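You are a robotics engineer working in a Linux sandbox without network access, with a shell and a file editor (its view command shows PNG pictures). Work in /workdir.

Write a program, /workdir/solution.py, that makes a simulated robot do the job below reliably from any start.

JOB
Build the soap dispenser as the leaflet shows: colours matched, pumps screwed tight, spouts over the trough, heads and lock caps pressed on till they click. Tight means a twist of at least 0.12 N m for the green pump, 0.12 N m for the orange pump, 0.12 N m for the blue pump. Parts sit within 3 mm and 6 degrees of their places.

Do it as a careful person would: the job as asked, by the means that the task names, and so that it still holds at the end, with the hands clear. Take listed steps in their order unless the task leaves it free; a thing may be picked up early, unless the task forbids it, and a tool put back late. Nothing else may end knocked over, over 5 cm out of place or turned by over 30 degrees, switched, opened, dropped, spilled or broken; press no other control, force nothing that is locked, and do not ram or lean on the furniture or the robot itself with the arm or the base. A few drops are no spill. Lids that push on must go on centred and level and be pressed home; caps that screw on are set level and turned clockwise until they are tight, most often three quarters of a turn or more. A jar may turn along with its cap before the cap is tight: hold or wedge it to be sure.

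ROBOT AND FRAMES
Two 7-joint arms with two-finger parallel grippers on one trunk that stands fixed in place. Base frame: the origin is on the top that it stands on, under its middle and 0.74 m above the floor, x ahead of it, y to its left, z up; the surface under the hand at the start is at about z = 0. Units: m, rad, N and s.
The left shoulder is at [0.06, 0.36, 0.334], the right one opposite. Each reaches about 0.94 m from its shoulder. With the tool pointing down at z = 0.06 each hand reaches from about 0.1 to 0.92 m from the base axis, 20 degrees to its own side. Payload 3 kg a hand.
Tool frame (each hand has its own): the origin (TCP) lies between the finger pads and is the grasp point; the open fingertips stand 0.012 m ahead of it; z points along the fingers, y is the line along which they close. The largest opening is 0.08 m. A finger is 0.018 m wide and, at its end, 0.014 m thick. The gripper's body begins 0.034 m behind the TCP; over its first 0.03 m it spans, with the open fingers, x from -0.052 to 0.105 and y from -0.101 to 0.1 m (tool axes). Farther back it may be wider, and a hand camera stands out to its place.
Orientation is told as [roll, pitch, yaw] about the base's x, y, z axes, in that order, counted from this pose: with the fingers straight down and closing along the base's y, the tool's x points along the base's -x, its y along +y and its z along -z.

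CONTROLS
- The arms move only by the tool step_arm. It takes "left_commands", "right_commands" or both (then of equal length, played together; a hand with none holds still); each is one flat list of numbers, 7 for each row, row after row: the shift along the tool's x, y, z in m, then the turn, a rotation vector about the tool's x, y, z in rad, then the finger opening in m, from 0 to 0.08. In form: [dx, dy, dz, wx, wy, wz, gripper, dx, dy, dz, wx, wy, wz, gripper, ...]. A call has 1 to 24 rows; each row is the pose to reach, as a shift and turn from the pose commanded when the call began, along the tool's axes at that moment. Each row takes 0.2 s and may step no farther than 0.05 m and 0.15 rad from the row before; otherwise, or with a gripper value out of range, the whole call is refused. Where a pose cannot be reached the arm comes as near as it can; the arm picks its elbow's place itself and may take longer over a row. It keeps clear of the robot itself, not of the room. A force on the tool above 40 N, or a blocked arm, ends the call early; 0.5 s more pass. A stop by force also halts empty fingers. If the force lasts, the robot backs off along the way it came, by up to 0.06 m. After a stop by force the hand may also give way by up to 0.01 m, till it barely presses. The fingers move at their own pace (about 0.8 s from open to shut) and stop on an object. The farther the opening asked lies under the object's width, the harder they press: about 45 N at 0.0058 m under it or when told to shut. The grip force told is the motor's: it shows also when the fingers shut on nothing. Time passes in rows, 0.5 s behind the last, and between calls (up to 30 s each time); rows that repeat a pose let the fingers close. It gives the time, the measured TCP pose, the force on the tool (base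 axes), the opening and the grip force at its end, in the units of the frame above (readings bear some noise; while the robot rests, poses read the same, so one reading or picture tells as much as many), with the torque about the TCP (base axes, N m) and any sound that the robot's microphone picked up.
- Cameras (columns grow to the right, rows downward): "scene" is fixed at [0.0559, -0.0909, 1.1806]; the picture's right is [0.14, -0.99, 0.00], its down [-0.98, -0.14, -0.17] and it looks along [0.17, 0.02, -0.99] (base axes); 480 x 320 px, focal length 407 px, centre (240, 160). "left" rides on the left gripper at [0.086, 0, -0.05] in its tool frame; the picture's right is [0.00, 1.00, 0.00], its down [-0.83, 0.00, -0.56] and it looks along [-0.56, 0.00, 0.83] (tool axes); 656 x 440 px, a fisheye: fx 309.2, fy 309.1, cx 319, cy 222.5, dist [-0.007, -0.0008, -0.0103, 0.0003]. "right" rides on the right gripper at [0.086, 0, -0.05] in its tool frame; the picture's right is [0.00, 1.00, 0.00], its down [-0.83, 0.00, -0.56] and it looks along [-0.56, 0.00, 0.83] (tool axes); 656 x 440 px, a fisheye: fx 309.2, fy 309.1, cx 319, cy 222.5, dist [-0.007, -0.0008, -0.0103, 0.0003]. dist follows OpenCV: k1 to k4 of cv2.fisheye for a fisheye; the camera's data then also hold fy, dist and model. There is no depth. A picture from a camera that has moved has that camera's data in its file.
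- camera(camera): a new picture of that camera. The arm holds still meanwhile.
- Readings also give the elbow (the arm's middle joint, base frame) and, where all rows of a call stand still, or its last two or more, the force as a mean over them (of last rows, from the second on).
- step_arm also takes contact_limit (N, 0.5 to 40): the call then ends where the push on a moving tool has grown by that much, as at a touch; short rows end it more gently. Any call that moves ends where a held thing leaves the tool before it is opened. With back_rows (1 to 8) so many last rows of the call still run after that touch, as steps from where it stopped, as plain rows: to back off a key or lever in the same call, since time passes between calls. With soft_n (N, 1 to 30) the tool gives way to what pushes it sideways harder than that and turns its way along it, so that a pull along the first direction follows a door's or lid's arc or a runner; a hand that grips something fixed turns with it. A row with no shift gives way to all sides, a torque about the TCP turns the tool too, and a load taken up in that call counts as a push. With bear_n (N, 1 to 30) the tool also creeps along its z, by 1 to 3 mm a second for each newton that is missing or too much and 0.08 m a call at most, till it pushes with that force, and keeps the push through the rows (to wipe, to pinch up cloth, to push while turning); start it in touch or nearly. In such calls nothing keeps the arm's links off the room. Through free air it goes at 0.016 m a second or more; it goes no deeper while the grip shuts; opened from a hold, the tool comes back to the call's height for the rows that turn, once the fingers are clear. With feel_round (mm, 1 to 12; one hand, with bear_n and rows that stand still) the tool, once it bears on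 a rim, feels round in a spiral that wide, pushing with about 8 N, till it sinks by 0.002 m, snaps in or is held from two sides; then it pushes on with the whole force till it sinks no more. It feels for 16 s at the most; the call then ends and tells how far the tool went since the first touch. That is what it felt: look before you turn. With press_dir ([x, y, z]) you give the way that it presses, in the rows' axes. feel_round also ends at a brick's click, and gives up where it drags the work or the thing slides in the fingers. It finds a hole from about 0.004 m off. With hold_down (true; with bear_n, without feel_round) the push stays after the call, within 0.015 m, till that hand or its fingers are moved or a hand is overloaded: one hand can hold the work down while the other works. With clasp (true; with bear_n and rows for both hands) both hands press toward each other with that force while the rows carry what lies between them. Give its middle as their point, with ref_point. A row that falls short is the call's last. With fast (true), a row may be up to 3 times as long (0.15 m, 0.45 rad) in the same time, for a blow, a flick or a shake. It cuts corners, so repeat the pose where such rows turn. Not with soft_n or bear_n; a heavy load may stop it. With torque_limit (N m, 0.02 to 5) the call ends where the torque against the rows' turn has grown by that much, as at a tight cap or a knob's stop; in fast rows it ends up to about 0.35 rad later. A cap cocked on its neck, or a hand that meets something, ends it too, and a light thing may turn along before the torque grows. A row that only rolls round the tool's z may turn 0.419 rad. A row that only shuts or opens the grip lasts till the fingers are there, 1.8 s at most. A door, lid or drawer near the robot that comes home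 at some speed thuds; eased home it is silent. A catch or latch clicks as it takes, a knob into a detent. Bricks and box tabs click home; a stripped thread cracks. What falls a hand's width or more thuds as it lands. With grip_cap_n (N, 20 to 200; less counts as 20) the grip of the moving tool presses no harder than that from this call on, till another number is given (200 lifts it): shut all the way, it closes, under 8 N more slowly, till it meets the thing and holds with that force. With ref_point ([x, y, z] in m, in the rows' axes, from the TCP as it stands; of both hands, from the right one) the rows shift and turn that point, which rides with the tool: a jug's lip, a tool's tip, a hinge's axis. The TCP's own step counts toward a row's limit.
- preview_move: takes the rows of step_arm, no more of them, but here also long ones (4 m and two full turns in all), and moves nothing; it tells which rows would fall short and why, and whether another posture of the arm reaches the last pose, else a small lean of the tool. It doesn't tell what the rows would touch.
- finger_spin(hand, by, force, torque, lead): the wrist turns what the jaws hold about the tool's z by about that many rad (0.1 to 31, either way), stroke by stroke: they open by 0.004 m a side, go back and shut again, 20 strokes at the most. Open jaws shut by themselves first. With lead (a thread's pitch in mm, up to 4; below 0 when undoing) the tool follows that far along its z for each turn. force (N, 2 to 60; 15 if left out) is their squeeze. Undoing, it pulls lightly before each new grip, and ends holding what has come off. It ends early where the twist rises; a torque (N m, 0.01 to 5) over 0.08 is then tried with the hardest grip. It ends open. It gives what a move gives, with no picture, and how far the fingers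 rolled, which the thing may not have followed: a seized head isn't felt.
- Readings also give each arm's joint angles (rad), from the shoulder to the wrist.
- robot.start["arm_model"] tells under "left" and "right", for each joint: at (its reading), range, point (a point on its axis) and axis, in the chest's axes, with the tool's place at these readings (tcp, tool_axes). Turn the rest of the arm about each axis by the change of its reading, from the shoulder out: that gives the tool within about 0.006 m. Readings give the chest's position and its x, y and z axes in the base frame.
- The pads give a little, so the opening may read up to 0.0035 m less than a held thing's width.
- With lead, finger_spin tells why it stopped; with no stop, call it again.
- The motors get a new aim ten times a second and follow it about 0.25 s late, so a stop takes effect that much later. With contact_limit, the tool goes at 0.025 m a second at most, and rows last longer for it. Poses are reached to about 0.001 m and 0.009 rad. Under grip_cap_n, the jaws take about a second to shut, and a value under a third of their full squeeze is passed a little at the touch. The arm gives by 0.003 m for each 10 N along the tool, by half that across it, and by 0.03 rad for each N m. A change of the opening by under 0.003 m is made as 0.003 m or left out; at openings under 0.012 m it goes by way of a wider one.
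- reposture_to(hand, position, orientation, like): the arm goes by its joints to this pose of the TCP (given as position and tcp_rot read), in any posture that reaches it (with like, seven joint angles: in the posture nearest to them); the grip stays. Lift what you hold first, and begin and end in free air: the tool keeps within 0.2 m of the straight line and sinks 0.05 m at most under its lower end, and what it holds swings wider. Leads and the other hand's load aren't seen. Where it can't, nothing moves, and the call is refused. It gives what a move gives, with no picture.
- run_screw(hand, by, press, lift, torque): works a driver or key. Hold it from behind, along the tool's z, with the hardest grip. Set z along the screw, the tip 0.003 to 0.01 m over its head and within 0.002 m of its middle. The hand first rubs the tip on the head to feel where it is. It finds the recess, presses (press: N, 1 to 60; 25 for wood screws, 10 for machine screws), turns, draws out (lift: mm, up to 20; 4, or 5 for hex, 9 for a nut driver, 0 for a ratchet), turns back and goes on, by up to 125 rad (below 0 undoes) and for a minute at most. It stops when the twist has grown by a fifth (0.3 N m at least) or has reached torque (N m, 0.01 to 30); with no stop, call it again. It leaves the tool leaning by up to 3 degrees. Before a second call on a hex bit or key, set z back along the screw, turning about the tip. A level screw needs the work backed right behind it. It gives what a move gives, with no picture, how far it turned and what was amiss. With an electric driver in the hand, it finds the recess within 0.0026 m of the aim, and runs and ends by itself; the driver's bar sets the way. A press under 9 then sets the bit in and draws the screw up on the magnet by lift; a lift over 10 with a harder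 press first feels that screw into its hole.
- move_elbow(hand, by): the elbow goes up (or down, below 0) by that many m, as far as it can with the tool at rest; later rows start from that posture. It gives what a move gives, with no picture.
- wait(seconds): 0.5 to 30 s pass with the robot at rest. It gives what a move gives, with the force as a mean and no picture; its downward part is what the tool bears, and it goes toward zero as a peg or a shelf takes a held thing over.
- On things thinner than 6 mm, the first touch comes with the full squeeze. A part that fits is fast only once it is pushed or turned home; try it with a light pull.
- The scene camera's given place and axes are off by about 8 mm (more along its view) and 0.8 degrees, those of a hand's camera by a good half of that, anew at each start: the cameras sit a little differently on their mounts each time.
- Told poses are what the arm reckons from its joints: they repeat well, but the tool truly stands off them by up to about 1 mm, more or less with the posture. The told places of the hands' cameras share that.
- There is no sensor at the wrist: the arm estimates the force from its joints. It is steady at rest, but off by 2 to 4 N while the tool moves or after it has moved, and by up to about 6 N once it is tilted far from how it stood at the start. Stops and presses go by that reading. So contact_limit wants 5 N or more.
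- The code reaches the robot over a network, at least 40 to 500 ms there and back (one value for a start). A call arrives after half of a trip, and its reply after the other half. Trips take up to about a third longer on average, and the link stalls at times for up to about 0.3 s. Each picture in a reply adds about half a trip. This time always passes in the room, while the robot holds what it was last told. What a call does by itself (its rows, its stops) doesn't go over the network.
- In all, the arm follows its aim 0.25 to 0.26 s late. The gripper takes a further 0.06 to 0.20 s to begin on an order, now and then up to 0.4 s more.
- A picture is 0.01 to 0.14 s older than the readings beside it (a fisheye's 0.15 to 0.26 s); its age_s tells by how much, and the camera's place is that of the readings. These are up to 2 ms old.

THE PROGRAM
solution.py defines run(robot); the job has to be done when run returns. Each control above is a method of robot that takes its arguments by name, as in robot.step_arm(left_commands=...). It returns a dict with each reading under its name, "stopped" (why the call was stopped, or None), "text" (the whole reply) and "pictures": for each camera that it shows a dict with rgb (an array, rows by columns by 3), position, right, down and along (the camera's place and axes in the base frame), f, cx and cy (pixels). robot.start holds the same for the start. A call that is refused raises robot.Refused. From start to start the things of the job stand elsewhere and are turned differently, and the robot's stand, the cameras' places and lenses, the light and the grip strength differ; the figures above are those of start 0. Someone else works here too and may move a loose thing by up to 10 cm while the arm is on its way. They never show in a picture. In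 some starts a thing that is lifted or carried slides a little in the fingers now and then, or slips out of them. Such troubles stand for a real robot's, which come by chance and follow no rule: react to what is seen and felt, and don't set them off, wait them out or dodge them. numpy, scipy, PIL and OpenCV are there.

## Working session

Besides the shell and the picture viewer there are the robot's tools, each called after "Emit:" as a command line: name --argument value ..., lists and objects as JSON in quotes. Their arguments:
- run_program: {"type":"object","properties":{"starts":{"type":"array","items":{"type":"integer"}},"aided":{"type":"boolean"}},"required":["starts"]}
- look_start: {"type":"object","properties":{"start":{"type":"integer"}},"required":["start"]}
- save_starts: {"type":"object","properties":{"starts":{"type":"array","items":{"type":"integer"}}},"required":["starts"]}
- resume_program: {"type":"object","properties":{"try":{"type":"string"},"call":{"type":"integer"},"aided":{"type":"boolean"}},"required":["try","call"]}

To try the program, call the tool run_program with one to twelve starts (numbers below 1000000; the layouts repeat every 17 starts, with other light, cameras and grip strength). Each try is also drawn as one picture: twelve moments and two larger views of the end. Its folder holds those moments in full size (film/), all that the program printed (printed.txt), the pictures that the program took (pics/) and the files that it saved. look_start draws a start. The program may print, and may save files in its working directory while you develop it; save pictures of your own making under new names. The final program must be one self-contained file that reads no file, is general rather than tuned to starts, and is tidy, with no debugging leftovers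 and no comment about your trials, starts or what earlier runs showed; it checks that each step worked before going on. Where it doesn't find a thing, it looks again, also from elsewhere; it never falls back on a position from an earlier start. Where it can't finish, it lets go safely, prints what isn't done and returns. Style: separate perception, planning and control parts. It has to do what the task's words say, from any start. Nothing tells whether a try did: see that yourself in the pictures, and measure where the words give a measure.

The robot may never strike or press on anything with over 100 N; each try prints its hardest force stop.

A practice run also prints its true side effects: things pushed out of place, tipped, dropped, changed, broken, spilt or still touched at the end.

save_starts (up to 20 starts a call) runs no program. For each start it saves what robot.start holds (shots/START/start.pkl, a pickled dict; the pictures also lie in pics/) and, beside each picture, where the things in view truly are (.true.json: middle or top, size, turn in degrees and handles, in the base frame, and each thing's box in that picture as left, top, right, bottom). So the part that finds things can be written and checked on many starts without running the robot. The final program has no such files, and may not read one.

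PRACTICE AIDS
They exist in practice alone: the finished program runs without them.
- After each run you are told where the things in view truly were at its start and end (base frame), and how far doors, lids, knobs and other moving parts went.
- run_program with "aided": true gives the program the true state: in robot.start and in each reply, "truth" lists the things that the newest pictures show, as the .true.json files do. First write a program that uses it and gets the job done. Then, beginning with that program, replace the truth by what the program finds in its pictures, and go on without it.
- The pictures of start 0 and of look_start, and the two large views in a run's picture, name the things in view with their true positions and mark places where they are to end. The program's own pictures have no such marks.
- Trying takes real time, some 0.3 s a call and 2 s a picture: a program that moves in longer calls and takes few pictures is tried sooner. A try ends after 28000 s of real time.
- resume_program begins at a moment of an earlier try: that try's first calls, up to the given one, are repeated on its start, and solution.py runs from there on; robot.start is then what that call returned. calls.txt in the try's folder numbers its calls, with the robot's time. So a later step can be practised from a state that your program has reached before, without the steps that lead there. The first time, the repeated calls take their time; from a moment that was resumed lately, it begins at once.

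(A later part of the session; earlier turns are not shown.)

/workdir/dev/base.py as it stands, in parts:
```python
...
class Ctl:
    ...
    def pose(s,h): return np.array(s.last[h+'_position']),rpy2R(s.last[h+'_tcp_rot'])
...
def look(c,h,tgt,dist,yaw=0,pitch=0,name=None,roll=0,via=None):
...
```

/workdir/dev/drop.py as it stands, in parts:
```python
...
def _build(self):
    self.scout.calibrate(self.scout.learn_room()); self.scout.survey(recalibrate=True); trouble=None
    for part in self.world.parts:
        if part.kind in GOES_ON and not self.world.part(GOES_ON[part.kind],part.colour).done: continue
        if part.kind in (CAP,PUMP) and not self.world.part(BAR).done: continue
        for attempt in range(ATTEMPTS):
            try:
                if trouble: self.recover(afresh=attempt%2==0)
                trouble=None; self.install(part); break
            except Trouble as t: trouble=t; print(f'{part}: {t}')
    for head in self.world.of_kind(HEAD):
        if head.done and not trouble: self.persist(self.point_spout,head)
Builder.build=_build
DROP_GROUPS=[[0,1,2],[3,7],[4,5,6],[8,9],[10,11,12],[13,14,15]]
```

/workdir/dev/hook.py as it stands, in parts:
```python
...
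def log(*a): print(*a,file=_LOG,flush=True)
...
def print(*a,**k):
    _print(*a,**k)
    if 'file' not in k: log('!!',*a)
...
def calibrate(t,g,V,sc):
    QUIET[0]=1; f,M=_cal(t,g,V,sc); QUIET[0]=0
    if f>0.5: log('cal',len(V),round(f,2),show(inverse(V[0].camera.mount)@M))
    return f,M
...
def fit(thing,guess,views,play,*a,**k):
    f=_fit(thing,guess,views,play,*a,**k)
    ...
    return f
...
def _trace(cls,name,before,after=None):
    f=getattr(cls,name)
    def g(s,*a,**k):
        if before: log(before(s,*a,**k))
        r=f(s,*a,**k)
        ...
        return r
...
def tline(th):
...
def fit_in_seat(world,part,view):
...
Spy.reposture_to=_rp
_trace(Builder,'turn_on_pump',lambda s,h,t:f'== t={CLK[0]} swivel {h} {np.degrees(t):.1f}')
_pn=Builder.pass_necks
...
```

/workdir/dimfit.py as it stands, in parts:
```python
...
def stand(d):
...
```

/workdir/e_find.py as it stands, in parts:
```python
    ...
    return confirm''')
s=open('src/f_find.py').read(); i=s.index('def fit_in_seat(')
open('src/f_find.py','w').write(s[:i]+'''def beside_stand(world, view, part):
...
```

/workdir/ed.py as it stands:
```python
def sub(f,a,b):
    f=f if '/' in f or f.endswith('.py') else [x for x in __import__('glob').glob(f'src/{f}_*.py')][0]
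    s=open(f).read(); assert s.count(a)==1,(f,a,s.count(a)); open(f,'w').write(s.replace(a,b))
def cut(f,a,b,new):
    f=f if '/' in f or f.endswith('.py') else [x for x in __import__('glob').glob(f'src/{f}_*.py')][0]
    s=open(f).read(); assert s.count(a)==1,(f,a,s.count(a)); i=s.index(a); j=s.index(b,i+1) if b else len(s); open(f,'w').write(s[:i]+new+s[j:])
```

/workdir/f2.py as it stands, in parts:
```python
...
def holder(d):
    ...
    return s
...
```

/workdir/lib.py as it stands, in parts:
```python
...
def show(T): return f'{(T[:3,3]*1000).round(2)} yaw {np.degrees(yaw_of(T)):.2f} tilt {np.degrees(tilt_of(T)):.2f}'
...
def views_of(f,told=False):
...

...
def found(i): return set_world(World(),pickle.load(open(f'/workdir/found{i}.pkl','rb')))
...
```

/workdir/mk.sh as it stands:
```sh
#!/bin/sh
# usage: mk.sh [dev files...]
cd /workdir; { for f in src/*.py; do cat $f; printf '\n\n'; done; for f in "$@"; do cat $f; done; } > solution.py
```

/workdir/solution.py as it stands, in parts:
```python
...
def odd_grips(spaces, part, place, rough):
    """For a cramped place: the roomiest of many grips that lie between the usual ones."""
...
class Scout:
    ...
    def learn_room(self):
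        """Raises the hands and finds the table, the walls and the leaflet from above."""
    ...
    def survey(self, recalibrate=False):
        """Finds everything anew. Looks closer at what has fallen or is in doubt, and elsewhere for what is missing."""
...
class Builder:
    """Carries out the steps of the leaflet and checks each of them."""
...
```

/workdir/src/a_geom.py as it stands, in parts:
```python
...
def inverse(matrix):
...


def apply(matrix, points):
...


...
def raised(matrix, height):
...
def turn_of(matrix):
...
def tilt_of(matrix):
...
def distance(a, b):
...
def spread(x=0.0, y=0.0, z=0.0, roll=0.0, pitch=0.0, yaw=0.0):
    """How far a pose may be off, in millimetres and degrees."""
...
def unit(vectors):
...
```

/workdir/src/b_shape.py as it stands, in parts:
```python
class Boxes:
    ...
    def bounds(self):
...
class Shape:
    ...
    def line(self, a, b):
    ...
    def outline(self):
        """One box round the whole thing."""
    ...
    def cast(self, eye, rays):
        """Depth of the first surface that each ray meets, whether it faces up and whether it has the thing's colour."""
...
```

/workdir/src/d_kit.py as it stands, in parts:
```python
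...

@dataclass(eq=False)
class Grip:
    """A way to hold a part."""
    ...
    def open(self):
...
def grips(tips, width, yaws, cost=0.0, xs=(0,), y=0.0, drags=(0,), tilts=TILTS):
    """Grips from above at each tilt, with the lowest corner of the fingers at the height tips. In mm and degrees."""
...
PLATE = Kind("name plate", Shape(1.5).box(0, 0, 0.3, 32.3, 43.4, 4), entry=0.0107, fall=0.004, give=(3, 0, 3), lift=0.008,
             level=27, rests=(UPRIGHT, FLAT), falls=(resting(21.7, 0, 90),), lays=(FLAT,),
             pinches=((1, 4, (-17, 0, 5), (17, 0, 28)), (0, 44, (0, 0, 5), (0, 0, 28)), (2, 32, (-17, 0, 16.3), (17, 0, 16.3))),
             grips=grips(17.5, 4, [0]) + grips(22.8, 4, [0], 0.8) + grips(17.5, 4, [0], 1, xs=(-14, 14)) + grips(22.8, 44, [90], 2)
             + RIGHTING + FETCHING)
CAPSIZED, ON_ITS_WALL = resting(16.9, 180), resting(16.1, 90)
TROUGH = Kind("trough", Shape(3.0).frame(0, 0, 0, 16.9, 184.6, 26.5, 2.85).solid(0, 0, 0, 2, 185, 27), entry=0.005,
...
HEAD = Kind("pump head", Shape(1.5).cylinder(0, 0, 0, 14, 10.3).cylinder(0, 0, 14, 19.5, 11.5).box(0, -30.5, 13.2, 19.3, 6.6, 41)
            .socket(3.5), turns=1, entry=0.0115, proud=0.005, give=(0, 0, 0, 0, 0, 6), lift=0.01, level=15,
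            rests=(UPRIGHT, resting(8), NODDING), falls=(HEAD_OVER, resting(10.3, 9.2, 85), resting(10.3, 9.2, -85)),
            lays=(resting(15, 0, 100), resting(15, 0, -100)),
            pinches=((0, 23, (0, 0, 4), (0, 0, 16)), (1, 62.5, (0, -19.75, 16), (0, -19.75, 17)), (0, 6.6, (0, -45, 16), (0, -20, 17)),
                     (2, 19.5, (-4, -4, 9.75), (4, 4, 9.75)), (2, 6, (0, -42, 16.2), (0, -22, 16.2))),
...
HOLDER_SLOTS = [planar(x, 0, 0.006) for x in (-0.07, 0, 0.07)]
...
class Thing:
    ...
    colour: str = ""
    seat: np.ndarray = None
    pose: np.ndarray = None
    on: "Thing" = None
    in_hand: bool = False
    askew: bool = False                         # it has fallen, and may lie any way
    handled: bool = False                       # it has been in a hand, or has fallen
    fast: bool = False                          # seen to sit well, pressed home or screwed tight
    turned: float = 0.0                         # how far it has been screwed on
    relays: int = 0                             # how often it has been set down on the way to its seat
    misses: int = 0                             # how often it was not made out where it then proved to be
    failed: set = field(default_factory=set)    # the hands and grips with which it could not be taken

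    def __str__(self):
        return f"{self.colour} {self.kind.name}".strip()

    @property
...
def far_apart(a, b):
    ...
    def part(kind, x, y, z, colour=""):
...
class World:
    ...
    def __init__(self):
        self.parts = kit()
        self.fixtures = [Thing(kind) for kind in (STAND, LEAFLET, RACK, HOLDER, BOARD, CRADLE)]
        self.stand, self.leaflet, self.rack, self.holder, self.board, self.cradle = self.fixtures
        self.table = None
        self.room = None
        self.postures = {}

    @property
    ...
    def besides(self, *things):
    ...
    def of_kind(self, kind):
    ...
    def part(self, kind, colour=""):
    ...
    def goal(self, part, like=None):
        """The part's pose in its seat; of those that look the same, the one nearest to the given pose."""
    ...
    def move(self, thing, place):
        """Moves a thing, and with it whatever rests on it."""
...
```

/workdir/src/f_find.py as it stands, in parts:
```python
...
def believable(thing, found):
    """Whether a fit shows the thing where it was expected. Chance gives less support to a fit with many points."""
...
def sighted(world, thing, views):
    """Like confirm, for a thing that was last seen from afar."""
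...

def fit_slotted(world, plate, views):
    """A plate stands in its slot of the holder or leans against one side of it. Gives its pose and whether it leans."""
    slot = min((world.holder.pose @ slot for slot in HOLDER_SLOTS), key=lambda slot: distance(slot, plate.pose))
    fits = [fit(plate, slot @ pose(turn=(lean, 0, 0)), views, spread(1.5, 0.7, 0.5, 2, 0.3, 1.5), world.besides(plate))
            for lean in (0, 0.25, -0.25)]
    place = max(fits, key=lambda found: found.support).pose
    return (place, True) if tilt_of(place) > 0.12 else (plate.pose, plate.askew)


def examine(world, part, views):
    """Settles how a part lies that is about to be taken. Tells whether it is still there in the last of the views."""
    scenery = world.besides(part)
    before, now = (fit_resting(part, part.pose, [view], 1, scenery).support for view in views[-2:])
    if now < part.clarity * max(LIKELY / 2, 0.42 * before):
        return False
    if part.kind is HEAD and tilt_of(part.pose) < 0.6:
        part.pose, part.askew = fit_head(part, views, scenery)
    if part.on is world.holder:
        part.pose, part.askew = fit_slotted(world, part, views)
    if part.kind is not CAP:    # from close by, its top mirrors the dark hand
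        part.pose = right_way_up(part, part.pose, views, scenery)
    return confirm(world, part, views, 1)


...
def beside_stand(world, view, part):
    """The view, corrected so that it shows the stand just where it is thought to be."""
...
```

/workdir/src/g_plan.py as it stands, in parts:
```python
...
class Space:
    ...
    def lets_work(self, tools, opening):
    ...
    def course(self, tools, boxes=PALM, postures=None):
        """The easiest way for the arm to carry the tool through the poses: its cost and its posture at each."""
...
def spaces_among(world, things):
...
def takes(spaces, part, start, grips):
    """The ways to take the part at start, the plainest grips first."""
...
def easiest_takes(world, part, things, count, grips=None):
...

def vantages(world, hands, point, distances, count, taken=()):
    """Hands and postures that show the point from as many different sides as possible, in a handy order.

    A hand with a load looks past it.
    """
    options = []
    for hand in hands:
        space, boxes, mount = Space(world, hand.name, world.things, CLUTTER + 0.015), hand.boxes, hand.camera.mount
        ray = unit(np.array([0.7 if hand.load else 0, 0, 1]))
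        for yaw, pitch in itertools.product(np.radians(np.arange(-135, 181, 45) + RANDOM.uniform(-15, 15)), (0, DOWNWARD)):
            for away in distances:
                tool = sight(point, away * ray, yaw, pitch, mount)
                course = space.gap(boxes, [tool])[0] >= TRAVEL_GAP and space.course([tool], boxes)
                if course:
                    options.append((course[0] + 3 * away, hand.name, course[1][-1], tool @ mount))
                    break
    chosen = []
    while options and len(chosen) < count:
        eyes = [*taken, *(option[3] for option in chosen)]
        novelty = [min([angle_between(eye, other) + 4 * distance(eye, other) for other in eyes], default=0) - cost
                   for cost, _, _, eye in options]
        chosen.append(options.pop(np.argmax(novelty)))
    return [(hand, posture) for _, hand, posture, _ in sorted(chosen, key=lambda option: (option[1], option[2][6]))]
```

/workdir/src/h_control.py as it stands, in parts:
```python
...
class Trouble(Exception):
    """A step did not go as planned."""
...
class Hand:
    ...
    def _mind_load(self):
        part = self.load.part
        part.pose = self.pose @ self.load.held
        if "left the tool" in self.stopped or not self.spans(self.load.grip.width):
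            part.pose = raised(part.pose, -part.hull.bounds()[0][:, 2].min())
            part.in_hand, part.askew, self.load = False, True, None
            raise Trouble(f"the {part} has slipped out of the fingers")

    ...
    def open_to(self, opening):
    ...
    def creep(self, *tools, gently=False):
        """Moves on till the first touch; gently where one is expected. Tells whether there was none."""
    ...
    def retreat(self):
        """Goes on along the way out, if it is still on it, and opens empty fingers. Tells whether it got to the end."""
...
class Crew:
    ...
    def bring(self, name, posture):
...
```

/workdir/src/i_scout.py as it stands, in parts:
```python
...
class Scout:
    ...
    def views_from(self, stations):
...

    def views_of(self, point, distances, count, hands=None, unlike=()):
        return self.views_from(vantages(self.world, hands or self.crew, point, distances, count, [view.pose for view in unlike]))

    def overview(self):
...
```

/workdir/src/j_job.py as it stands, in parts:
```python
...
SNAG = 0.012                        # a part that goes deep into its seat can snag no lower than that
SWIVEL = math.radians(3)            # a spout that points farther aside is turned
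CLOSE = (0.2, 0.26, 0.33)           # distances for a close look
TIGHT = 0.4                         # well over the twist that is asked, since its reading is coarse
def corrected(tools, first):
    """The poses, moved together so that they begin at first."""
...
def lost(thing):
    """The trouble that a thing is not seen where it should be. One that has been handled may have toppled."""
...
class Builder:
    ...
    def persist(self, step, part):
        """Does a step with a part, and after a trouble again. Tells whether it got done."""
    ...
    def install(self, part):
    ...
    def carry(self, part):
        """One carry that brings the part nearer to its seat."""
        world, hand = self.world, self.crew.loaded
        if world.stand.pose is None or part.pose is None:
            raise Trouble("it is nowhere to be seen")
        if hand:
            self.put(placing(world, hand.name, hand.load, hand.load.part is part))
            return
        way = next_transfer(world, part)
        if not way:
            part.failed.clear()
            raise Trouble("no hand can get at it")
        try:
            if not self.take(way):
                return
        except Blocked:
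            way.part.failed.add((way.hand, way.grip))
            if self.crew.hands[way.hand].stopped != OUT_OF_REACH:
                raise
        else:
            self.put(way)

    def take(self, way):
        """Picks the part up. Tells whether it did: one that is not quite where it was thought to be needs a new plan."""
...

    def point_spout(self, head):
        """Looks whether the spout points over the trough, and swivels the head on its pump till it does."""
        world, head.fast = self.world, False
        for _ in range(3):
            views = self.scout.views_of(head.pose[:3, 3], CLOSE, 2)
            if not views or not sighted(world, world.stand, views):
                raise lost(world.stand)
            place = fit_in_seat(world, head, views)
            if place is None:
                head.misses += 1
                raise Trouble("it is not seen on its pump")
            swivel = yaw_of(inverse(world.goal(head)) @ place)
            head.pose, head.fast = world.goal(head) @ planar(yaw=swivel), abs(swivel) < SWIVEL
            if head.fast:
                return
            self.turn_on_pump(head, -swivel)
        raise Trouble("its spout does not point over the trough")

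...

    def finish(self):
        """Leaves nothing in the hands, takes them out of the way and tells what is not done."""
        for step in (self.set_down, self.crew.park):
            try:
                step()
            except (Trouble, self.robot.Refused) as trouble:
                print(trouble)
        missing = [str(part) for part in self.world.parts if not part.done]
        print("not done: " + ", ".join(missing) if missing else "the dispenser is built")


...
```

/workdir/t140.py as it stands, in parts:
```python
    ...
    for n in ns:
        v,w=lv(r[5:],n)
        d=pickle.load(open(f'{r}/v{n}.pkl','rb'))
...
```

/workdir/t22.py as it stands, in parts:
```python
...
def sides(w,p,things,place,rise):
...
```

```bash
cd /workdir && sed -i 's/lv(r\[5:\],n)/lv(r,n)/' t140.py && timeout 550 python t140.py '047_*' '040_start83' '042_*'
```

```text
040_start83 green true [8] 1 0.2:0.54/67 6.4:0.17/78 -6.6:0.73/67
040_start83 orange true [8] 1 0.7:0.28/74 7.7:0.00/84 -7.3:0.80/83
040_start83 blue true [0] 2 -0.6:0.71/97 6.7:0.38/95 -2.8:0.76/98
042_start85 green true [0] 1 -0.2:0.61/60 7.9:0.02/39 -6.6:0.20/64
042_start85 orange true [0] 1 0.0:0.56/73 8.0:0.00/38 -6.0:0.42/91
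042_start85 blue true [0] 1 0.0:0.75/48 7.8:0.11/23 -6.2:0.39/84
042_start86 green true [0] 2 0.3:0.91/195 7.4:0.40/188 -1.8:0.90/194
042_start86 orange true [0] 2 0.2:0.87/187 6.7:0.54/158 -5.8:0.27/198
042_start86 blue true [0] 2 0.2:0.71/188 6.6:0.49/147 -6.6:0.33/203
042_start87 green true [0] 2 0.3:0.98/180 5.4:0.43/194 -5.9:0.34/159
042_start87 orange true [0] 2 -0.3:0.91/143 5.7:0.28/154 -6.5:0.39/138
042_start87 blue true [0] 2 0.4:0.88/167 6.3:0.53/136 -5.7:0.30/199
042_start88 green true [0] 2 -0.0:0.69/145 3.0:0.58/148 -7.9:0.12/147
042_start88 orange true [0] 2 -0.3:0.68/122 2.7:0.51/132 -5.1:0.53/122
042_start88 blue true [0] 2 0.6:0.63/122 3.7:0.57/122 -2.5:0.55/131
042_start89 green true [0] 3 -0.4:0.67/293 2.5:0.51/273 -3.0:0.65/286
042_start89 orange true [0] 3 -0.8:0.61/296 5.7:0.31/310 -3.4:0.62/293
042_start89 blue true [0] 3 -0.5:0.66/299 2.0:0.64/287 -3.1:0.72/282
042_start90 green true [0] 2 -0.2:0.59/145 5.6:0.22/145 -4.0:0.53/167
042_start90 orange true [0] 2 0.1:0.42/122 8.0:0.06/164 -8.0:0.03/122
042_start90 blue true [0] 2 0.5:0.60/121 4.0:0.44/130 -7.1:0.15/122
042_start91 green true [8] 2 4.3:0.75/168 7.1:0.76/167 -8.6:0.08/189
042_start91 orange true [0] 3 -0.4:0.59/275 4.4:0.24/293 -3.0:0.52/266
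042_start91 blue true [0] 3 -0.5:0.76/239 3.7:0.60/241 -7.6:0.41/236
042_start92 green true [0] 1 0.0:0.42/68 7.6:0.14/69 -5.6:0.25/77
042_start92 orange true [0] 1 -0.8:0.77/83 6.4:0.22/74 -3.9:0.67/97
042_start92 blue true [0] 1 0.2:0.52/46 6.8:0.34/69 -6.1:0.33/46
042_start93 green no view
042_start93 orange no view
042_start93 blue no view
042_start94 green no view
042_start94 orange no view
042_start94 blue no view
042_start95 green true [0] 1 -0.8:0.93/90 6.2:0.59/72 -5.6:0.40/97
042_start95 orange true [0] 1 -0.3:0.68/46 6.8:0.29/55 -5.5:0.30/60
042_start95 blue true [0] 1 -1.0:0.96/91 6.1:0.54/72 -8.6:0.33/98
042_start96 green true [0] 2 -0.2:0.70/151 2.6:0.57/159 -7.9:0.22/147
042_start96 orange true [0] 2 -0.8:0.89/122 4.1:0.38/122 -6.9:0.19/132
042_start96 blue true [0] 2 -0.4:0.75/122 4.6:0.41/129 -7.0:0.18/120
047_start97 green true [] 2 0.2:0.80/198 8.3:0.39/196 -11.0:0.49/203
047_start97 orange true [] 2 0.6:0.73/195 3.8:0.73/198 -10.4:0.23/197
047_start97 blue true [] 2 -0.4:0.74/196 8.1:0.29/199 -3.8:0.71/198
047_start98 green true [0] 3 0.2:0.92/269 6.5:0.34/285 -6.8:0.33/240
047_start98 orange true [8] 3 4.1:0.86/268 6.1:0.92/269 -8.8:0.15/247
047_start98 blue true [0] 3 0.4:0.87/225 7.1:0.63/207 -7.0:0.52/237
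```

```bash
cd /workdir && cat > t141.py <<'EOF'
from lib import *
G=grips(17.5,4,[0])+grips(22.8,44,[90],2)+grips(19,44,[90],2,tilts=np.radians([42,-42,52,-52,60,-60,70,-70]))+grips(24,44,[90],2,tilts=np.radians([42,-42,52,-52,60,-60,70,-70]))
for i in map(int,sys.argv[1:]):
    t0=time.time(); out=[]
    for upto in (13,16):
        w=found(i); o=[]
        for p in w.parts[:upto]: p.pose,p.on=w.goal(p),w.stand
        for k,p in enumerate(w.parts[:3]):
            p.pose=w.goal(p)@pose(turn=((0.14 if (i+k)%2 else -0.14),0,0))
            ways=easiest_takes(w,p,w.besides(p),2,G)
            o.append('-' if not ways else f"{ways[0].hand[0]}{G.index(ways[0].grip)}:{ways[0].take.cost:.1f}")
            p.pose=w.goal(p)
        out.append(o)
    print(i,show(w.stand.pose),out,round(time.time()-t0),flush=True)
EOF
(timeout 500 python t141.py 0 1 2 3 4 5 6 7 8 > o1.txt 2>&1 &  timeout 500 python t141.py 9 10 11 12 13 14 15 16 > o2.txt 2>&1; wait); cat o1.txt o2.txt
```

```text
0 [ 286.56 -114.69    1.42] yaw -97.75 tilt 0.00 [['l26:0.9', 'l14:1.1', 'l26:1.1'], ['-', '-', '-']] 2
1 [260.95 299.9    0.84] yaw -90.06 tilt 0.00 [['-', '-', '-'], ['-', '-', '-']] 1
2 [318.08 -76.66   1.93] yaw -95.72 tilt 0.00 [['r26:0.8', 'l14:1.1', 'l26:0.6'], ['-', 'r19:1.9', '-']] 1
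3 [ 280.61 -279.6     2.85] yaw -93.15 tilt 0.00 [['r18:3.5', '-', '-'], ['-', '-', '-']] 7
4 [ 332.91 -119.43    0.94] yaw 86.90 tilt 0.00 [['l26:0.5', 'l13:0.4', 'l26:0.5'], ['-', '-', '-']] 1
5 [203.68 -87.92   0.7 ] yaw -61.04 tilt 0.00 [['-', 'r26:2.7', '-'], ['-', '-', '-']] 2
6 [324.52 301.88   0.94] yaw -95.97 tilt 0.00 [['-', '-', '-'], ['-', '-', '-']] 3
7 [286.3  -59.48   1.7 ] yaw -82.92 tilt 0.00 [['l14:1.0', 'l26:0.6', 'l14:0.9'], ['-', '-', 'r19:3.9']] 2
8 [ 284.3  -264.64    1.02] yaw -96.16 tilt 0.00 [['r26:2.9', '-', '-'], ['-', '-', '-']] 4
9 [326.64 225.22   1.19] yaw -92.90 tilt 0.00 [['-', 'l30:4.1', 'l13:1.7'], ['-', '-', 'l19:3.6']] 8
10 [ 318.27 -130.23    2.11] yaw -92.88 tilt 0.00 [['l26:0.7', 'l14:0.4', 'l26:1.1'], ['-', 'l30:2.0', '-']] 2
11 [335.27 -43.41   1.55] yaw -90.23 tilt 0.00 [['r14:0.7', 'r26:0.8', 'l14:0.5'], ['l19:1.8', '-', 'l30:1.2']] 2
12 [ 279.69 -239.91   -1.  ] yaw -85.10 tilt 0.00 [['r20:4.4', '-', '-'], ['-', '-', '-']] 5
13 [294.25 166.82   1.17] yaw -87.83 tilt 0.00 [['-', 'r26:1.0', 'r14:0.7'], ['-', '-', '-']] 3
14 [308.75 141.14   1.33] yaw -92.99 tilt 0.00 [['l30:3.7', 'l13:1.5', 'r26:0.6'], ['-', 'l19:3.9', '-']] 8
15 [ 305.46 -178.71    0.27] yaw -101.43 tilt 0.00 [['l14:0.5', 'l26:0.7', '-'], ['-', '-', '-']] 7
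16 [329.57 249.17   1.06] yaw -94.73 tilt 0.00 [['-', 'l13:4.3', 'r26:1.0'], ['-', '-', '-']] 2
```

```bash
cd /workdir && cat > e.py <<'EOF'
from ed import *
sub('d','''        self.room = None
''','''        self.room = None
        self.shaken = False     # something has fallen since the seated plates were last looked at
''')
sub('h','''            part.in_hand, part.askew, self.load = False, True, None
''','''            part.in_hand, part.askew, self.load, self.world.shaken = False, True, None, True
''')
cut('f','def fit_slotted(','def examine(','''def fit_slotted(world, plate, slot, lean, play, views):
    """The fit of a plate that stands upright in the slot, or leans by that angle against one of its sides."""
    fits = [fit(plate, slot @ pose(turn=(angle, 0, 0)), views, play, world.besides(plate)) for angle in (0, lean, -lean)]
    return max(fits, key=lambda found: found.support)


def fit_in_holder(world, plate, views):
    """Gives the pose of a plate in the holder and whether it leans."""
    slot = min((world.holder.pose @ slot for slot in HOLDER_SLOTS), key=lambda slot: distance(slot, plate.pose))
    place = fit_slotted(world, plate, slot, 0.25, spread(1.5, 0.7, 0.5, 2, 0.3, 1.5), views).pose
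    return (place, True) if tilt_of(place) > 0.12 else (plate.pose, plate.askew)


''')
sub('f','part.pose, part.askew = fit_slotted(world, part, views)','part.pose, part.askew = fit_in_holder(world, part, views)')
open('src/f_find.py','a').write('''

def turn_in_seat(world, part, views):
    """How a seated plate leans or a head is swivelled, as a turn about the seat's axes. None if the views do not show it."""
    goal = world.goal(part, part.pose)
    if part.kind is PLATE:
        views = [beside_stand(world, view, part) for view in views]
        found = fit_slotted(world, part, goal, 0.14, spread(0.7, 0.4, 0.5, 1.2, 0.3, 0.3), views)
        return turn_of(inverse(goal) @ found.pose) * (1, 0, 0) if believable(part, found) else None
    place = fit_in_seat(world, part, views)
    return None if place is None else turn_of(inverse(goal) @ place) * (0, 0, 1)
''')
sub('g','''def vantages(world, hands, point, distances, count, taken=()):
    """Hands and postures that show the point from as many different sides as possible, in a handy order.

    A hand with a load looks past it.
    """''','''def screened(point, eye, things):
    """Whether one of the things stands between the eye and the point."""
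    ray, depth = unit(point - eye)[None], np.linalg.norm(point - eye)
    return any(thing.kind.shape.cast(apply(inverse(thing.pose), eye), ray @ thing.pose[:3, :3])[0][0] < depth for thing in things)


def vantages(world, hands, point, distances, count, taken=(), past=()):
    """Hands and postures that show the point past the given things, from as many sides as possible, in a handy order.

    A hand with a load looks past that too.
    """''')
sub('g','''                    options.append((course[0] + 3 * away, hand.name, course[1][-1], tool @ mount))
''','''                    cost = course[0] + 3 * away + 5 * screened(point, (tool @ mount)[:3, 3], past)
                    options.append((cost, hand.name, course[1][-1], tool @ mount))
''')
sub('i','''    def views_of(self, point, distances, count, hands=None, unlike=()):
        return self.views_from(vantages(self.world, hands or self.crew, point, distances, count, [view.pose for view in unlike]))
''','''    def views_of(self, point, distances, count, hands=None, unlike=(), past=()):
        taken = [view.pose for view in unlike]
        return self.views_from(vantages(self.world, hands or self.crew, point, distances, count, taken, past))
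''')
sub('j','''SWIVEL = math.radians(3)            # a spout that points farther aside is turned
''','''AWRY = {PLATE: math.radians(5), HEAD: math.radians(3)}      # a seated part that leans or is swivelled more is turned back
''')
sub('j','''            for head in self.world.of_kind(HEAD):
                self.persist(self.point_spout, head)
''','''            self.review()
            for head in self.world.of_kind(HEAD):
                self.persist(self.true_up, head)
''')
sub('j','''            raise Trouble("no hand can get at it")
        try:
            if not self.take(way):''','''            raise Trouble("no hand can get at it")
        if way.seats and world.shaken:
            self.review()
            return
        try:
            if not self.take(way):''')
cut('j','    def point_spout(','    def finish(','''    def review(self):
        """What falls on the stand may leave a plate leaning in its slot."""
        plates = [plate for plate in self.world.of_kind(PLATE) if plate.seated and self.world.shaken]
        self.world.shaken = False
        for plate in plates:
            self.persist(self.true_up, plate)

    def true_up(self, part):
        """Looks whether a plate stands upright, or a spout points over the trough, and turns the part till it does."""
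        world = self.world
        for _ in range(3):
            self.install(part)
            top = apply(part.pose, (0, 0, part.kind.shape.outline.bounds()[1][0, 2]))
            views = self.scout.views_of(top, CLOSE, 2, past=world.besides(part))
            if not views or not sighted(world, world.stand, views):
                raise lost(world.stand)
            turn = turn_in_seat(world, part, views)
            if turn is None:
                part.misses += 1
                raise lost(part) if part.kind is PLATE and part.misses > 2 else Trouble("it is not made out in its seat")
            goal = world.goal(part, part.pose)
            part.awry = np.linalg.norm(turn) > AWRY[part.kind]
            part.pose = goal @ pose(turn=turn * part.awry)
            if not part.awry or not self.turn_back(part):
                return

    def turn_back(self, part):
        """Takes hold of a seated part and turns it into line. Tells whether a hand can get at it."""
        world, believed = self.world, part.pose
        ways = easiest_takes(world, part, world.besides(part), 4, part.kind.fine_grips + LOW_EDGE_GRIPS * (part.kind is PLATE))
        if not ways:
            return False
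        way = ways[0]
        hand = self.crew.bring(way.hand, way.take.posture)
        if not sighted(world, world.stand, [hand.look()]) or far_apart(part.pose, believed):
            raise lost(world.stand)
        hand.open_to(way.grip.open)
        hand.way_out = [part.pose @ inverse(believed) @ tool for tool in way.take.tools]
        if hand.creep(*hand.way_out[::-1]):
            goal = world.goal(part, part.pose)
            hand.open_to(0)
            hand.move(goal @ inverse(part.pose) @ hand.aim)
            hand.open_to(way.grip.open)
            hand.way_out, part.pose = corrected(hand.way_out, hand.aim), goal
        hand.retreat()
        return True

''')
sub('j','if not part.done]','if not part.done or part.awry]')
sub('d','''    turned: float = 0.0  ''','''    awry: bool = False                          # seen to lean or to be swivelled in its seat
    turned: float = 0.0  ''')
sub('d','''CAPSIZED, ON_ITS_WALL =''','''LOW_EDGE_GRIPS = grips(24, 44, [90], 2, tilts=np.radians([42, -42, 60, -60]))      # they reach a plate in front of a bottle
CAPSIZED, ON_ITS_WALL =''')
sub('dev/hook.py',"_trace(Builder,'turn_on_pump',lambda s,h,t:f'== t={CLK[0]} swivel {h} {np.degrees(t):.1f}')",
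"""_trace(Builder,'turn_back',lambda s,h:f'== t={CLK[0]} turn back {h}',lambda s,r,h:f'   turned {r}')
_tis=turn_in_seat
def turn_in_seat(world,part,views):
    QUIET[0]=1; r=_tis(world,part,views); QUIET[0]=0
    log(f'   awry v{views[-1].n} {part}', None if r is None else np.degrees(r).round(1),tline(part)); return r""")
sub('dev/drop.py','self.persist(self.point_spout,head)','self.persist(self.true_up,head)')
EOF
python e.py; cat dev/twist.py; grep -n "def turn_of" -A4 src/a_geom.py
```

```text
DROP_GROUPS=[[13],[14]]
_aim3=Builder.aim
def _aim4(s,hand,way,closely):
    place,tool=_aim3(s,hand,way,closely)
    if way.seats and closely and way.part.kind is HEAD:
        tool=place@planar(yaw={'green':0.16,'orange':-0.07,'blue':-0.2}[way.part.colour])@inverse(hand.load.held)
    return place,tool
Builder.aim=_aim4
62:def turn_of(matrix):
63-    return Rotation.from_matrix(matrix[:3, :3]).as_rotvec()
64-
65-
66-def yaw_of(matrix):
```

```bash
cd /workdir && cat > e.py <<'EOF'
from ed import *
sub('j','''        ways = easiest_takes(world, part, world.besides(part), 4, part.kind.fine_grips + LOW_EDGE_GRIPS * (part.kind is PLATE))
        if not ways:
            return False
        way = ways[0]
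''','''        way = turning_back(world, part)
        if not way:
            return False
''')
sub('j','''            hand.way_out, part.pose = corrected(hand.way_out, hand.aim), goal
''','''            hand.way_out[1], part.pose = raised(hand.aim, distance(*hand.way_out[:2])), goal
''')
sub('j','''        for _ in range(3):
            self.install(part)''','''        for _ in range(4):
            self.install(part)''')
sub('g','''@dataclass
class Stance:''','''def turning_back(world, part):
    """The easiest way to take hold of a part that is awry in its seat, with room to turn it into line; or None."""
    spaces, turn = spaces_among(world, world.besides(part)), world.goal(part, part.pose) @ inverse(part.pose)
    ways = (way for way in takes(spaces, part, part.pose, part.kind.fine_grips + LOW_EDGE_GRIPS * (part.kind is PLATE))
            if spaces[way.hand].lets_work([turn @ way.take.tools[0]], way.grip.open))
    return min(itertools.islice(ways, 4), key=lambda way: way.cost, default=None)


@dataclass
class Stance:''')
EOF
python e.py
cat > t141.py <<'EOF'
from lib import *
G=PLATE.fine_grips+LOW_EDGE_GRIPS
for i in map(int,sys.argv[1:]):
    t0=time.time(); out=[]
    for upto in (4,5,6,13):
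        w=found(i); o=[]
        for p in w.parts[:upto]: p.pose,p.on=w.goal(p),w.stand
        for k,p in enumerate(w.parts[:3]):
            p.pose=w.goal(p)@pose(turn=((0.14 if (i+k)%2 else -0.14),0,0))
            way=turning_back(w,p)
            o.append('-' if not way else f"{way.hand[0]}{G.index(way.grip)}")
            p.pose=w.goal(p)
        out.append(' '.join(o))
    print(i,show(w.stand.pose)[:18],' | '.join(out),round(time.time()-t0),flush=True)
EOF
(timeout 500 python t141.py 0 1 2 3 4 5 6 7 8 > o1.txt 2>&1 &  timeout 500 python t141.py 9 10 11 12 13 14 15 16 > o2.txt 2>&1; wait); cat o1.txt o2.txt
```

```text
0 [ 286.56 -114.69   l9 l9 l9 | r41 l9 l9 | r41 l39 l11 | l47 l41 l47 10
1 [260.95 299.9    0 - r10 r9 | - r11 r9 | - - r10 | - - - 8
2 [318.08 -76.66   1 l9 l9 r10 | r41 l9 r10 | r41 l39 l11 | r47 l41 l47 4
3 [ 280.61 -279.6    l9 l10 - | r47 l11 - | r47 - - | r47 - - 26
4 [ 332.91 -119.43   l9 l9 l9 | l41 r9 l9 | l41 l39 l11 | l47 r41 l47 2
5 [203.68 -87.92   0 l9 l10 l9 | - l11 l9 | - l41 l9 | - r47 - 7
6 [324.52 301.88   0 r10 r9 r9 | - r11 r9 | - - r11 | - - - 7
7 [286.3  -59.48   1 r9 l10 l9 | l39 r11 l9 | l39 l41 l9 | l41 l47 l41 7
8 [ 284.3  -264.64   l9 l9 l9 | l41 l9 l9 | l41 - l11 | l49 - - 15
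9 [326.64 225.22   1 r9 r10 r9 | - r11 r9 | - r41 r10 | - l49 r41 14
10 [ 318.27 -130.23   l9 l9 l9 | l41 l9 l9 | l41 l39 l11 | l47 l41 l47 6
11 [335.27 -43.41   1 r9 l10 l9 | r39 r11 l9 | r39 l41 l9 | r41 r47 l47 4
12 [ 279.69 -239.91   l9 l9 l9 | l49 l9 l9 | l49 - l11 | l49 - - 26
13 [294.25 166.82   1 r9 r10 r9 | - r11 r9 | - r41 r11 | - r47 r41 9
14 [308.75 141.14   1 r9 r9 r9 | r41 r10 r9 | r41 r39 r11 | l49 r41 r47 16
15 [ 305.46 -178.71   l9 l10 l9 | l39 l12 l9 | l39 l41 l9 | l41 l47 - 18
16 [329.57 249.17   1 r9 r9 r10 | r41 r11 r10 | r41 l39 r41 | - - r47 11
```

```bash
cd /workdir && cat > e.py <<'EOF'
from ed import *
cut('g','def turning_back(','@dataclass\nclass Stance','''def turning_back(world, part):
    """The easiest way to take hold of a part that is awry in its seat, with room to turn it into line; or None."""
    spaces, turn = spaces_among(world, world.besides(part)), world.goal(part, part.pose) @ inverse(part.pose)

    def easiest(grips):
        ways = (way for way in takes(spaces, part, part.pose, grips)
                if spaces[way.hand].lets_work([turn @ way.take.tools[0]], way.grip.open))
        return min(itertools.islice(ways, 4), key=lambda way: way.cost, default=None)

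    return (easiest(part.kind.fine_grips + LOW_EDGE_GRIPS * (part.kind is PLATE))
            or easiest(odd_grips(spaces, part, part.pose, False)))


''')
EOF
python e.py
cat > dev/tip.py <<'EOF'

# ---- practice only: tip seated plates
def _tip(s,k,lean):
    w=s.world; p=w.parts[k]; g=w.goal; real=p.pose
    w.goal=lambda part,like=None:g(part,like)@pose(turn=(lean*(part is p),0,0))
    try: r=s.turn_back(p)
    except Trouble as t: r=t
    del w.goal; p.pose=w.goal(p,p.pose); log('   TIP',p,lean,r); w.shaken=True
def _build(s):
    s.scout.calibrate(s.scout.learn_room()); s.scout.survey(recalibrate=True)
    for k,part in enumerate(s.world.parts[:8]):
        if k==4: _tip(s,0,0.17); _tip(s,2,-0.17)
        if k==7: _tip(s,1,0.17); _tip(s,0,-0.17)
        if not s.persist(s.install,part): return
Builder.build=_build
EOF
./mk.sh dev/hook.py dev/tip.py; python -c "import ast;ast.parse(open('solution.py').read())"; sed -i 's/G.index(way.grip)/G.index(way.grip) if way.grip in G else -1/' t141.py; timeout 300 python t141.py 1 3
```

```text
1 [260.95 299.9    0 - r10 r9 | - r11 r9 | - - r10 | - - - 38
3 [ 280.61 -279.6    l9 l10 l-1 | r47 l11 l-1 | r47 - - | r47 - - 95
```

Emit:
run_program --starts '[102,104,109]' --aided true

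```text
start 102: the program ran to its end; ended at 1042 s after 597 calls; force stops 0; side effects: none; picture: runs/048_start102/film.png
truly, at the start (base frame, m): dispenser stand middle [0.287, -0.115, 0.054], turned -98.0 degrees; green square bottle middle [0.342, 0.374, 0.051], turned -97.0 degrees; green name plate middle [0.235, 0.123, 0.022], turned -103.0 degrees; orange square bottle middle [0.157, 0.096, 0.051], turned 57.0 degrees; orange name plate middle [0.251, 0.191, 0.022], turned -103.0 degrees; blue square bottle middle [0.544, 0.278, 0.051], turned 27.0 degrees; blue name plate middle [0.267, 0.259, 0.022], turned -103.0 degrees; lock bar middle [0.42, -0.142, 0.015], turned -87.0 degrees; drip trough middle [0.419, 0.169, 0.009], turned -95.0 degrees; green pump middle [0.377, -0.501, 0.076], turned -84.0 degrees; green pump head middle [0.209, -0.626, 0.01], turned -15.0 degrees; orange pump middle [0.362, -0.362, 0.076], turned -84.0 degrees; orange pump head middle [0.466, -0.326, 0.01], turned 48.0 degrees; blue pump middle [0.369, -0.431, 0.076], turned -84.0 degrees; blue pump head middle [0.193, -0.505, 0.009], turned -110.0 degrees; lock cap middle [0.261, 0.046, 0.01], turned 110.0 degrees
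truly, at the end (base frame, m): dispenser stand middle [0.287, -0.115, 0.054], turned -98.0 degrees; green square bottle middle [0.322, -0.053, 0.061], turned 82.0 degrees; green name plate middle [0.285, -0.047, 0.026], turned 82.0 degrees; orange square bottle middle [0.313, -0.119, 0.061], turned -97.0 degrees; orange name plate middle [0.277, -0.113, 0.026], turned -98.0 degrees; blue square bottle middle [0.304, -0.183, 0.061], turned -98.0 degrees; blue name plate middle [0.269, -0.18, 0.026], turned 82.0 degrees; lock bar middle [0.312, -0.119, 0.095], turned -98.0 degrees; drip trough middle [0.25, -0.11, 0.019], turned -98.0 degrees; green pump middle [0.377, -0.501, 0.076], turned -84.0 degrees; green pump head middle [0.209, -0.626, 0.01], turned -15.0 degrees; orange pump middle [0.362, -0.362, 0.076], turned -84.0 degrees; orange pump head middle [0.466, -0.326, 0.01], turned 48.0 degrees; blue pump middle [0.369, -0.431, 0.076], turned -84.0 degrees; blue pump head middle [0.193, -0.505, 0.009], turned -110.0 degrees; lock cap middle [0.261, 0.046, 0.01], turned 110.0 degrees
not done: lock cap, lock cap, green pump, orange pump, blue pump, green pump head, orange pump head, blue pump head

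start 104: the program ran to its end; ended at 1040 s after 643 calls; force stops 0; side effects: none; picture: runs/048_start104/film.png
truly, at the start (base frame, m): dispenser stand middle [0.318, -0.077, 0.054], turned -96.0 degrees; green square bottle middle [0.096, 0.217, 0.051], turned 135.0 degrees; green name plate middle [0.239, 0.191, 0.022], turned -85.0 degrees; orange square bottle middle [0.391, 0.297, 0.051], turned -91.0 degrees; orange name plate middle [0.233, 0.261, 0.022], turned -85.0 degrees; blue square bottle middle [0.44, 0.411, 0.051], turned 47.0 degrees; blue name plate middle [0.227, 0.33, 0.022], turned -85.0 degrees; lock bar middle [0.453, -0.013, 0.015], turned -98.0 degrees; drip trough middle [0.318, 0.19, 0.009], turned -95.0 degrees; green pump middle [0.351, -0.428, 0.076], turned -94.0 degrees; green pump head middle [0.238, -0.399, 0.01], turned 174.0 degrees; orange pump middle [0.36, -0.288, 0.076], turned -94.0 degrees; orange pump head middle [0.216, -0.201, 0.01], turned -178.0 degrees; blue pump middle [0.356, -0.358, 0.076], turned -94.0 degrees; blue pump head middle [0.475, -0.247, 0.01], turned 147.0 degrees; lock cap middle [0.128, 0.147, 0.01], turned -175.0 degrees
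truly, at the end (base frame, m): dispenser stand middle [0.318, -0.077, 0.054], turned -96.0 degrees; green square bottle middle [0.351, -0.013, 0.061], turned -96.0 degrees; green name plate middle [0.314, -0.01, 0.026], turned -96.0 degrees; orange square bottle middle [0.345, -0.08, 0.061], turned -96.0 degrees; orange name plate middle [0.309, -0.076, 0.026], turned -96.0 degrees; blue square bottle middle [0.339, -0.144, 0.061], turned -6.0 degrees; blue name plate middle [0.302, -0.142, 0.026], turned 84.0 degrees; lock bar middle [0.345, -0.08, 0.095], turned -96.0 degrees; drip trough middle [0.282, -0.073, 0.019], turned 84.0 degrees; green pump middle [0.351, -0.428, 0.076], turned -94.0 degrees; green pump head middle [0.238, -0.399, 0.01], turned 174.0 degrees; orange pump middle [0.36, -0.288, 0.076], turned -94.0 degrees; orange pump head middle [0.216, -0.201, 0.01], turned -178.0 degrees; blue pump middle [0.356, -0.358, 0.076], turned -94.0 degrees; blue pump head middle [0.475, -0.247, 0.01], turned 147.0 degrees; lock cap middle [0.128, 0.147, 0.01], turned -175.0 degrees
trough: the trough is not seen where it should be
not done: lock cap, lock cap, green pump, orange pump, blue pump, green pump head, orange pump head, blue pump head

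start 109: the program ran to its end; ended at 1278 s after 643 calls; force stops 0; side effects: none; picture: runs/048_start109/film.png
truly, at the start (base frame, m): dispenser stand middle [0.287, -0.059, 0.054], turned -83.0 degrees; green square bottle middle [0.421, 0.221, 0.051], turned -165.0 degrees; green name plate middle [0.285, 0.132, 0.022], turned -100.0 degrees; orange square bottle middle [0.424, 0.108, 0.051], turned -32.0 degrees; orange name plate middle [0.296, 0.201, 0.022], turned -100.0 degrees; blue square bottle middle [0.022, 0.102, 0.051], turned -167.0 degrees; blue name plate middle [0.308, 0.27, 0.022], turned -100.0 degrees; lock bar middle [0.415, -0.134, 0.015], turned -90.0 degrees; drip trough middle [0.117, 0.024, 0.009], turned 75.0 degrees; green pump middle [0.437, -0.493, 0.076], turned -91.0 degrees; green pump head middle [0.177, -0.121, 0.01], turned 173.0 degrees; orange pump middle [0.44, -0.353, 0.076], turned -91.0 degrees; orange pump head middle [0.085, -0.166, 0.01], turned -132.0 degrees; blue pump middle [0.438, -0.423, 0.076], turned -91.0 degrees; blue pump head middle [0.269, -0.591, 0.01], turned -145.0 degrees; lock cap middle [0.362, -0.283, 0.01], turned 171.0 degrees
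truly, at the end (base frame, m): dispenser stand middle [0.286, -0.059, 0.054], turned -83.0 degrees; green square bottle middle [0.304, 0.009, 0.061], turned -174.0 degrees; green name plate middle [0.267, 0.005, 0.026], turned 97.0 degrees; orange square bottle middle [0.313, -0.056, 0.061], turned -83.0 degrees; orange name plate middle [0.276, -0.061, 0.026], turned 97.0 degrees; blue square bottle middle [0.321, -0.121, 0.061], turned 97.0 degrees; blue name plate middle [0.285, -0.127, 0.026], turned -83.0 degrees; lock bar middle [0.313, -0.057, 0.095], turned -83.0 degrees; drip trough middle [0.25, -0.063, 0.019], turned -83.0 degrees; green pump middle [0.437, -0.493, 0.076], turned -91.0 degrees; green pump head middle [0.177, -0.121, 0.01], turned 173.0 degrees; orange pump middle [0.44, -0.353, 0.076], turned -91.0 degrees; orange pump head middle [0.085, -0.166, 0.01], turned -132.0 degrees; blue pump middle [0.438, -0.423, 0.076], turned -91.0 degrees; blue pump head middle [0.269, -0.591, 0.01], turned -145.0 degrees; lock cap middle [0.362, -0.283, 0.01], turned 171.0 degrees
not done: lock cap, lock cap, green pump, orange pump, blue pump, green pump head, orange pump head, blue pump head
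```

```bash
cd /workdir; for s in 102 104 109; do echo "-- $s"; grep -E "TIP|awry|turn back|turned|\*\*.*plate|!!" runs/048_start$s/log.txt | cut -c1-170; done; python t91.py '048_*'
```

```text
-- 102
== t=513.7 turn back green name plate
   turned True
   TIP green name plate 0.17 True
== t=536.1 turn back blue name plate
   ** v70 green name plate [ 0.286 -0.048  0.026] -> [ 0.288 -0.049  0.026] yaw 81.0->82.0 tilt 8
   turned True
   TIP blue name plate -0.17 True
   ** v71 blue name plate [ 0.269 -0.18   0.026] -> [ 0.267 -0.179  0.026] yaw 82.0->82.0 tilt 8
   awry v72 green name plate [ 7.5 -0.  -0. ]  T[-0.7, -2.1, -0.2] yaw-0.1 tilt8/0
== t=569.4 turn back green name plate
   turned True
   ** v74 green name plate [ 0.288 -0.049  0.026] -> [ 0.286 -0.049  0.026] yaw 82.0->82.0 tilt 0
   awry v75 green name plate [ 0.3 -0.   0. ]  T[-0.9, -0.1, -0.2] yaw-0.2 tilt0/0
   awry v77 orange name plate [ 0.4  0.  -0. ]  T[-0.9, -0.1, -0.2] yaw-0.2 tilt0/0
   awry v79 blue name plate [-6.6 -0.  -0. ]  T[-0.4, 1.2, -0.2] yaw-0.2 tilt8/0
== t=631.3 turn back blue name plate
   turned True
   ** v81 blue name plate [ 0.267 -0.179  0.026] -> [ 0.269 -0.18   0.026] yaw 82.0->82.0 tilt 0
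   awry v82 blue name plate [ 1.3 -0.  -0. ]  T[-1.3, -0.9, -0.2] yaw-0.3 tilt0/0
== t=871.5 turn back orange name plate
   turned True
   TIP orange name plate 0.17 True
== t=896.5 turn back green name plate
   turned True
   TIP green name plate -0.17 True
   ** v106 green name plate [ 0.286 -0.049  0.026] -> [ 0.285 -0.047  0.026] yaw 82.0->82.0 tilt 8
   awry v107 green name plate [1.4 0.  0. ]  T[1.4, 1.1, -0.2] yaw-0.2 tilt8/0
   awry v109 orange name plate [0.1 0.  0. ]  T[0.7, 0.3, -0.2] yaw-0.3 tilt0/0
   awry v111 blue name plate [ 0.5 -0.   0. ]  T[-1.2, -0.9, -0.2] yaw-0.2 tilt0/0
!! not done: lock cap, lock cap, green pump, orange pump, blue pump, green pump head, orange pump head, blue pump head
-- 104
!! trough: the trough is not seen where it should be
== t=569.8 turn back green name plate
   turned True
   TIP green name plate 0.17 True
== t=595.3 turn back blue name plate
   turned True
   TIP blue name plate -0.17 True
   ** v87 blue name plate [ 0.303 -0.141  0.026] -> [ 0.304 -0.142  0.026] yaw 84.0->84.0 tilt 8
   awry v88 green name plate [-0.2  0.  -0. ]  T[0.2, 1.3, -0.2] yaw-0.2 tilt0/0
   awry v90 orange name plate [ 0.2 -0.  -0. ]  T[0.5, 0.6, -0.2] yaw-0.1 tilt0/0
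   awry v92 blue name plate [-7.2 -0.  -0. ]  T[0.3, 2.2, -0.2] yaw-0.1 tilt8/0
== t=661.4 turn back blue name plate
   turned True
   ** v94 blue name plate [ 0.304 -0.142  0.026] -> [ 0.302 -0.142  0.026] yaw 84.0->84.0 tilt 1
   awry v95 blue name plate [ 0.7  0.  -0. ]  T[0.2, 0.6, -0.2] yaw0.0 tilt1/0
== t=868.3 turn back orange name plate
   turned True
   TIP orange name plate 0.17 True
== t=892.2 turn back green name plate
   turned True
   TIP green name plate -0.17 True
   ** v119 green name plate [ 0.315 -0.01   0.026] -> [ 0.314 -0.01   0.026] yaw -96.0->-96.0 tilt 8
   awry v120 green name plate [ 0.9 -0.  -0. ]  T[0.0, 1.5, -0.2] yaw-0.2 tilt8/0
   awry v122 orange name plate [-0.1 -0.  -0. ]  T[-0.7, -0.3, -0.2] yaw-0.2 tilt0/0
   awry v124 blue name plate [ 0.4  0.  -0. ]  T[1.0, 0.1, -0.2] yaw-0.2 tilt0/0
!! not done: lock cap, lock cap, green pump, orange pump, blue pump, green pump head, orange pump head, blue pump head
-- 109
== t=628.8 turn back green name plate
   turned True
   TIP green name plate 0.17 True
== t=652.5 turn back blue name plate
   ** v71 green name plate [0.269 0.006 0.026] -> [0.27  0.006 0.026] yaw 97.0->97.0 tilt 8
   turned True
   TIP blue name plate -0.17 True
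   ** v72 blue name plate [ 0.285 -0.127  0.026] -> [ 0.283 -0.127  0.026] yaw -83.0->-83.0 tilt 8
   awry v73 green name plate [6.9 0.  0. ]  T[0.1, -1.9, -0.2] yaw-0.1 tilt8/0
== t=685.1 turn back green name plate
   turned True
   ** v75 green name plate [0.27  0.006 0.026] -> [0.268 0.006 0.026] yaw 97.0->97.0 tilt 0
   awry v76 green name plate [-0.4  0.   0. ]  T[0.1, 0.2, -0.2] yaw-0.1 tilt0/0
   awry v78 orange name plate [ 0.3 -0.   0. ]  T[-0.7, -0.1, -0.2] yaw-0.0 tilt0/0
   awry v80 blue name plate [-6.5 -0.  -0. ]  T[-1.1, 2.0, -0.2] yaw-0.0 tilt8/0
== t=759.4 turn back blue name plate
   turned True
   ** v82 blue name plate [ 0.283 -0.127  0.026] -> [ 0.285 -0.127  0.026] yaw -83.0->-83.0 tilt 0
   awry v83 blue name plate [ 0.6 -0.  -0. ]  T[-0.6, 0.6, -0.2] yaw-0.1 tilt0/0
== t=1085.3 turn back orange name plate
   turned True
   TIP orange name plate 0.17 True
== t=1117.6 turn back green name plate
   turned True
   TIP green name plate -0.17 True
   ** v112 green name plate [0.268 0.006 0.026] -> [0.267 0.005 0.026] yaw 97.0->97.0 tilt 8
   awry v113 green name plate [ 0.6  0.  -0. ]  T[0.2, 0.7, -0.2] yaw-0.1 tilt8/0
   awry v115 orange name plate [-0.6  0.  -0. ]  T[-0.5, 0.0, -0.2] yaw-0.2 tilt0/0
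   awry v117 blue name plate [ 0.2 -0.  -0. ]  T[-1.2, -0.6, -0.2] yaw-0.1 tilt0/0
!! not done: lock cap, lock cap, green pump, orange pump, blue pump, green pump head, orange pump head, blue pump head
02 green 44:0 51:1 58:0 70:8 74:0 106:8 | orang 51:0 | blue  58:0 71:8 81:0
04 green 44:0 51:1 58:0 86:1 87:0 119:8 | orang 51:0 | blue  58:0 87:8 94:1 100:0
09 green 45:0 71:8 75:0 112:8 | orang 52:0 | blue  59:0 72:8 82:0
```

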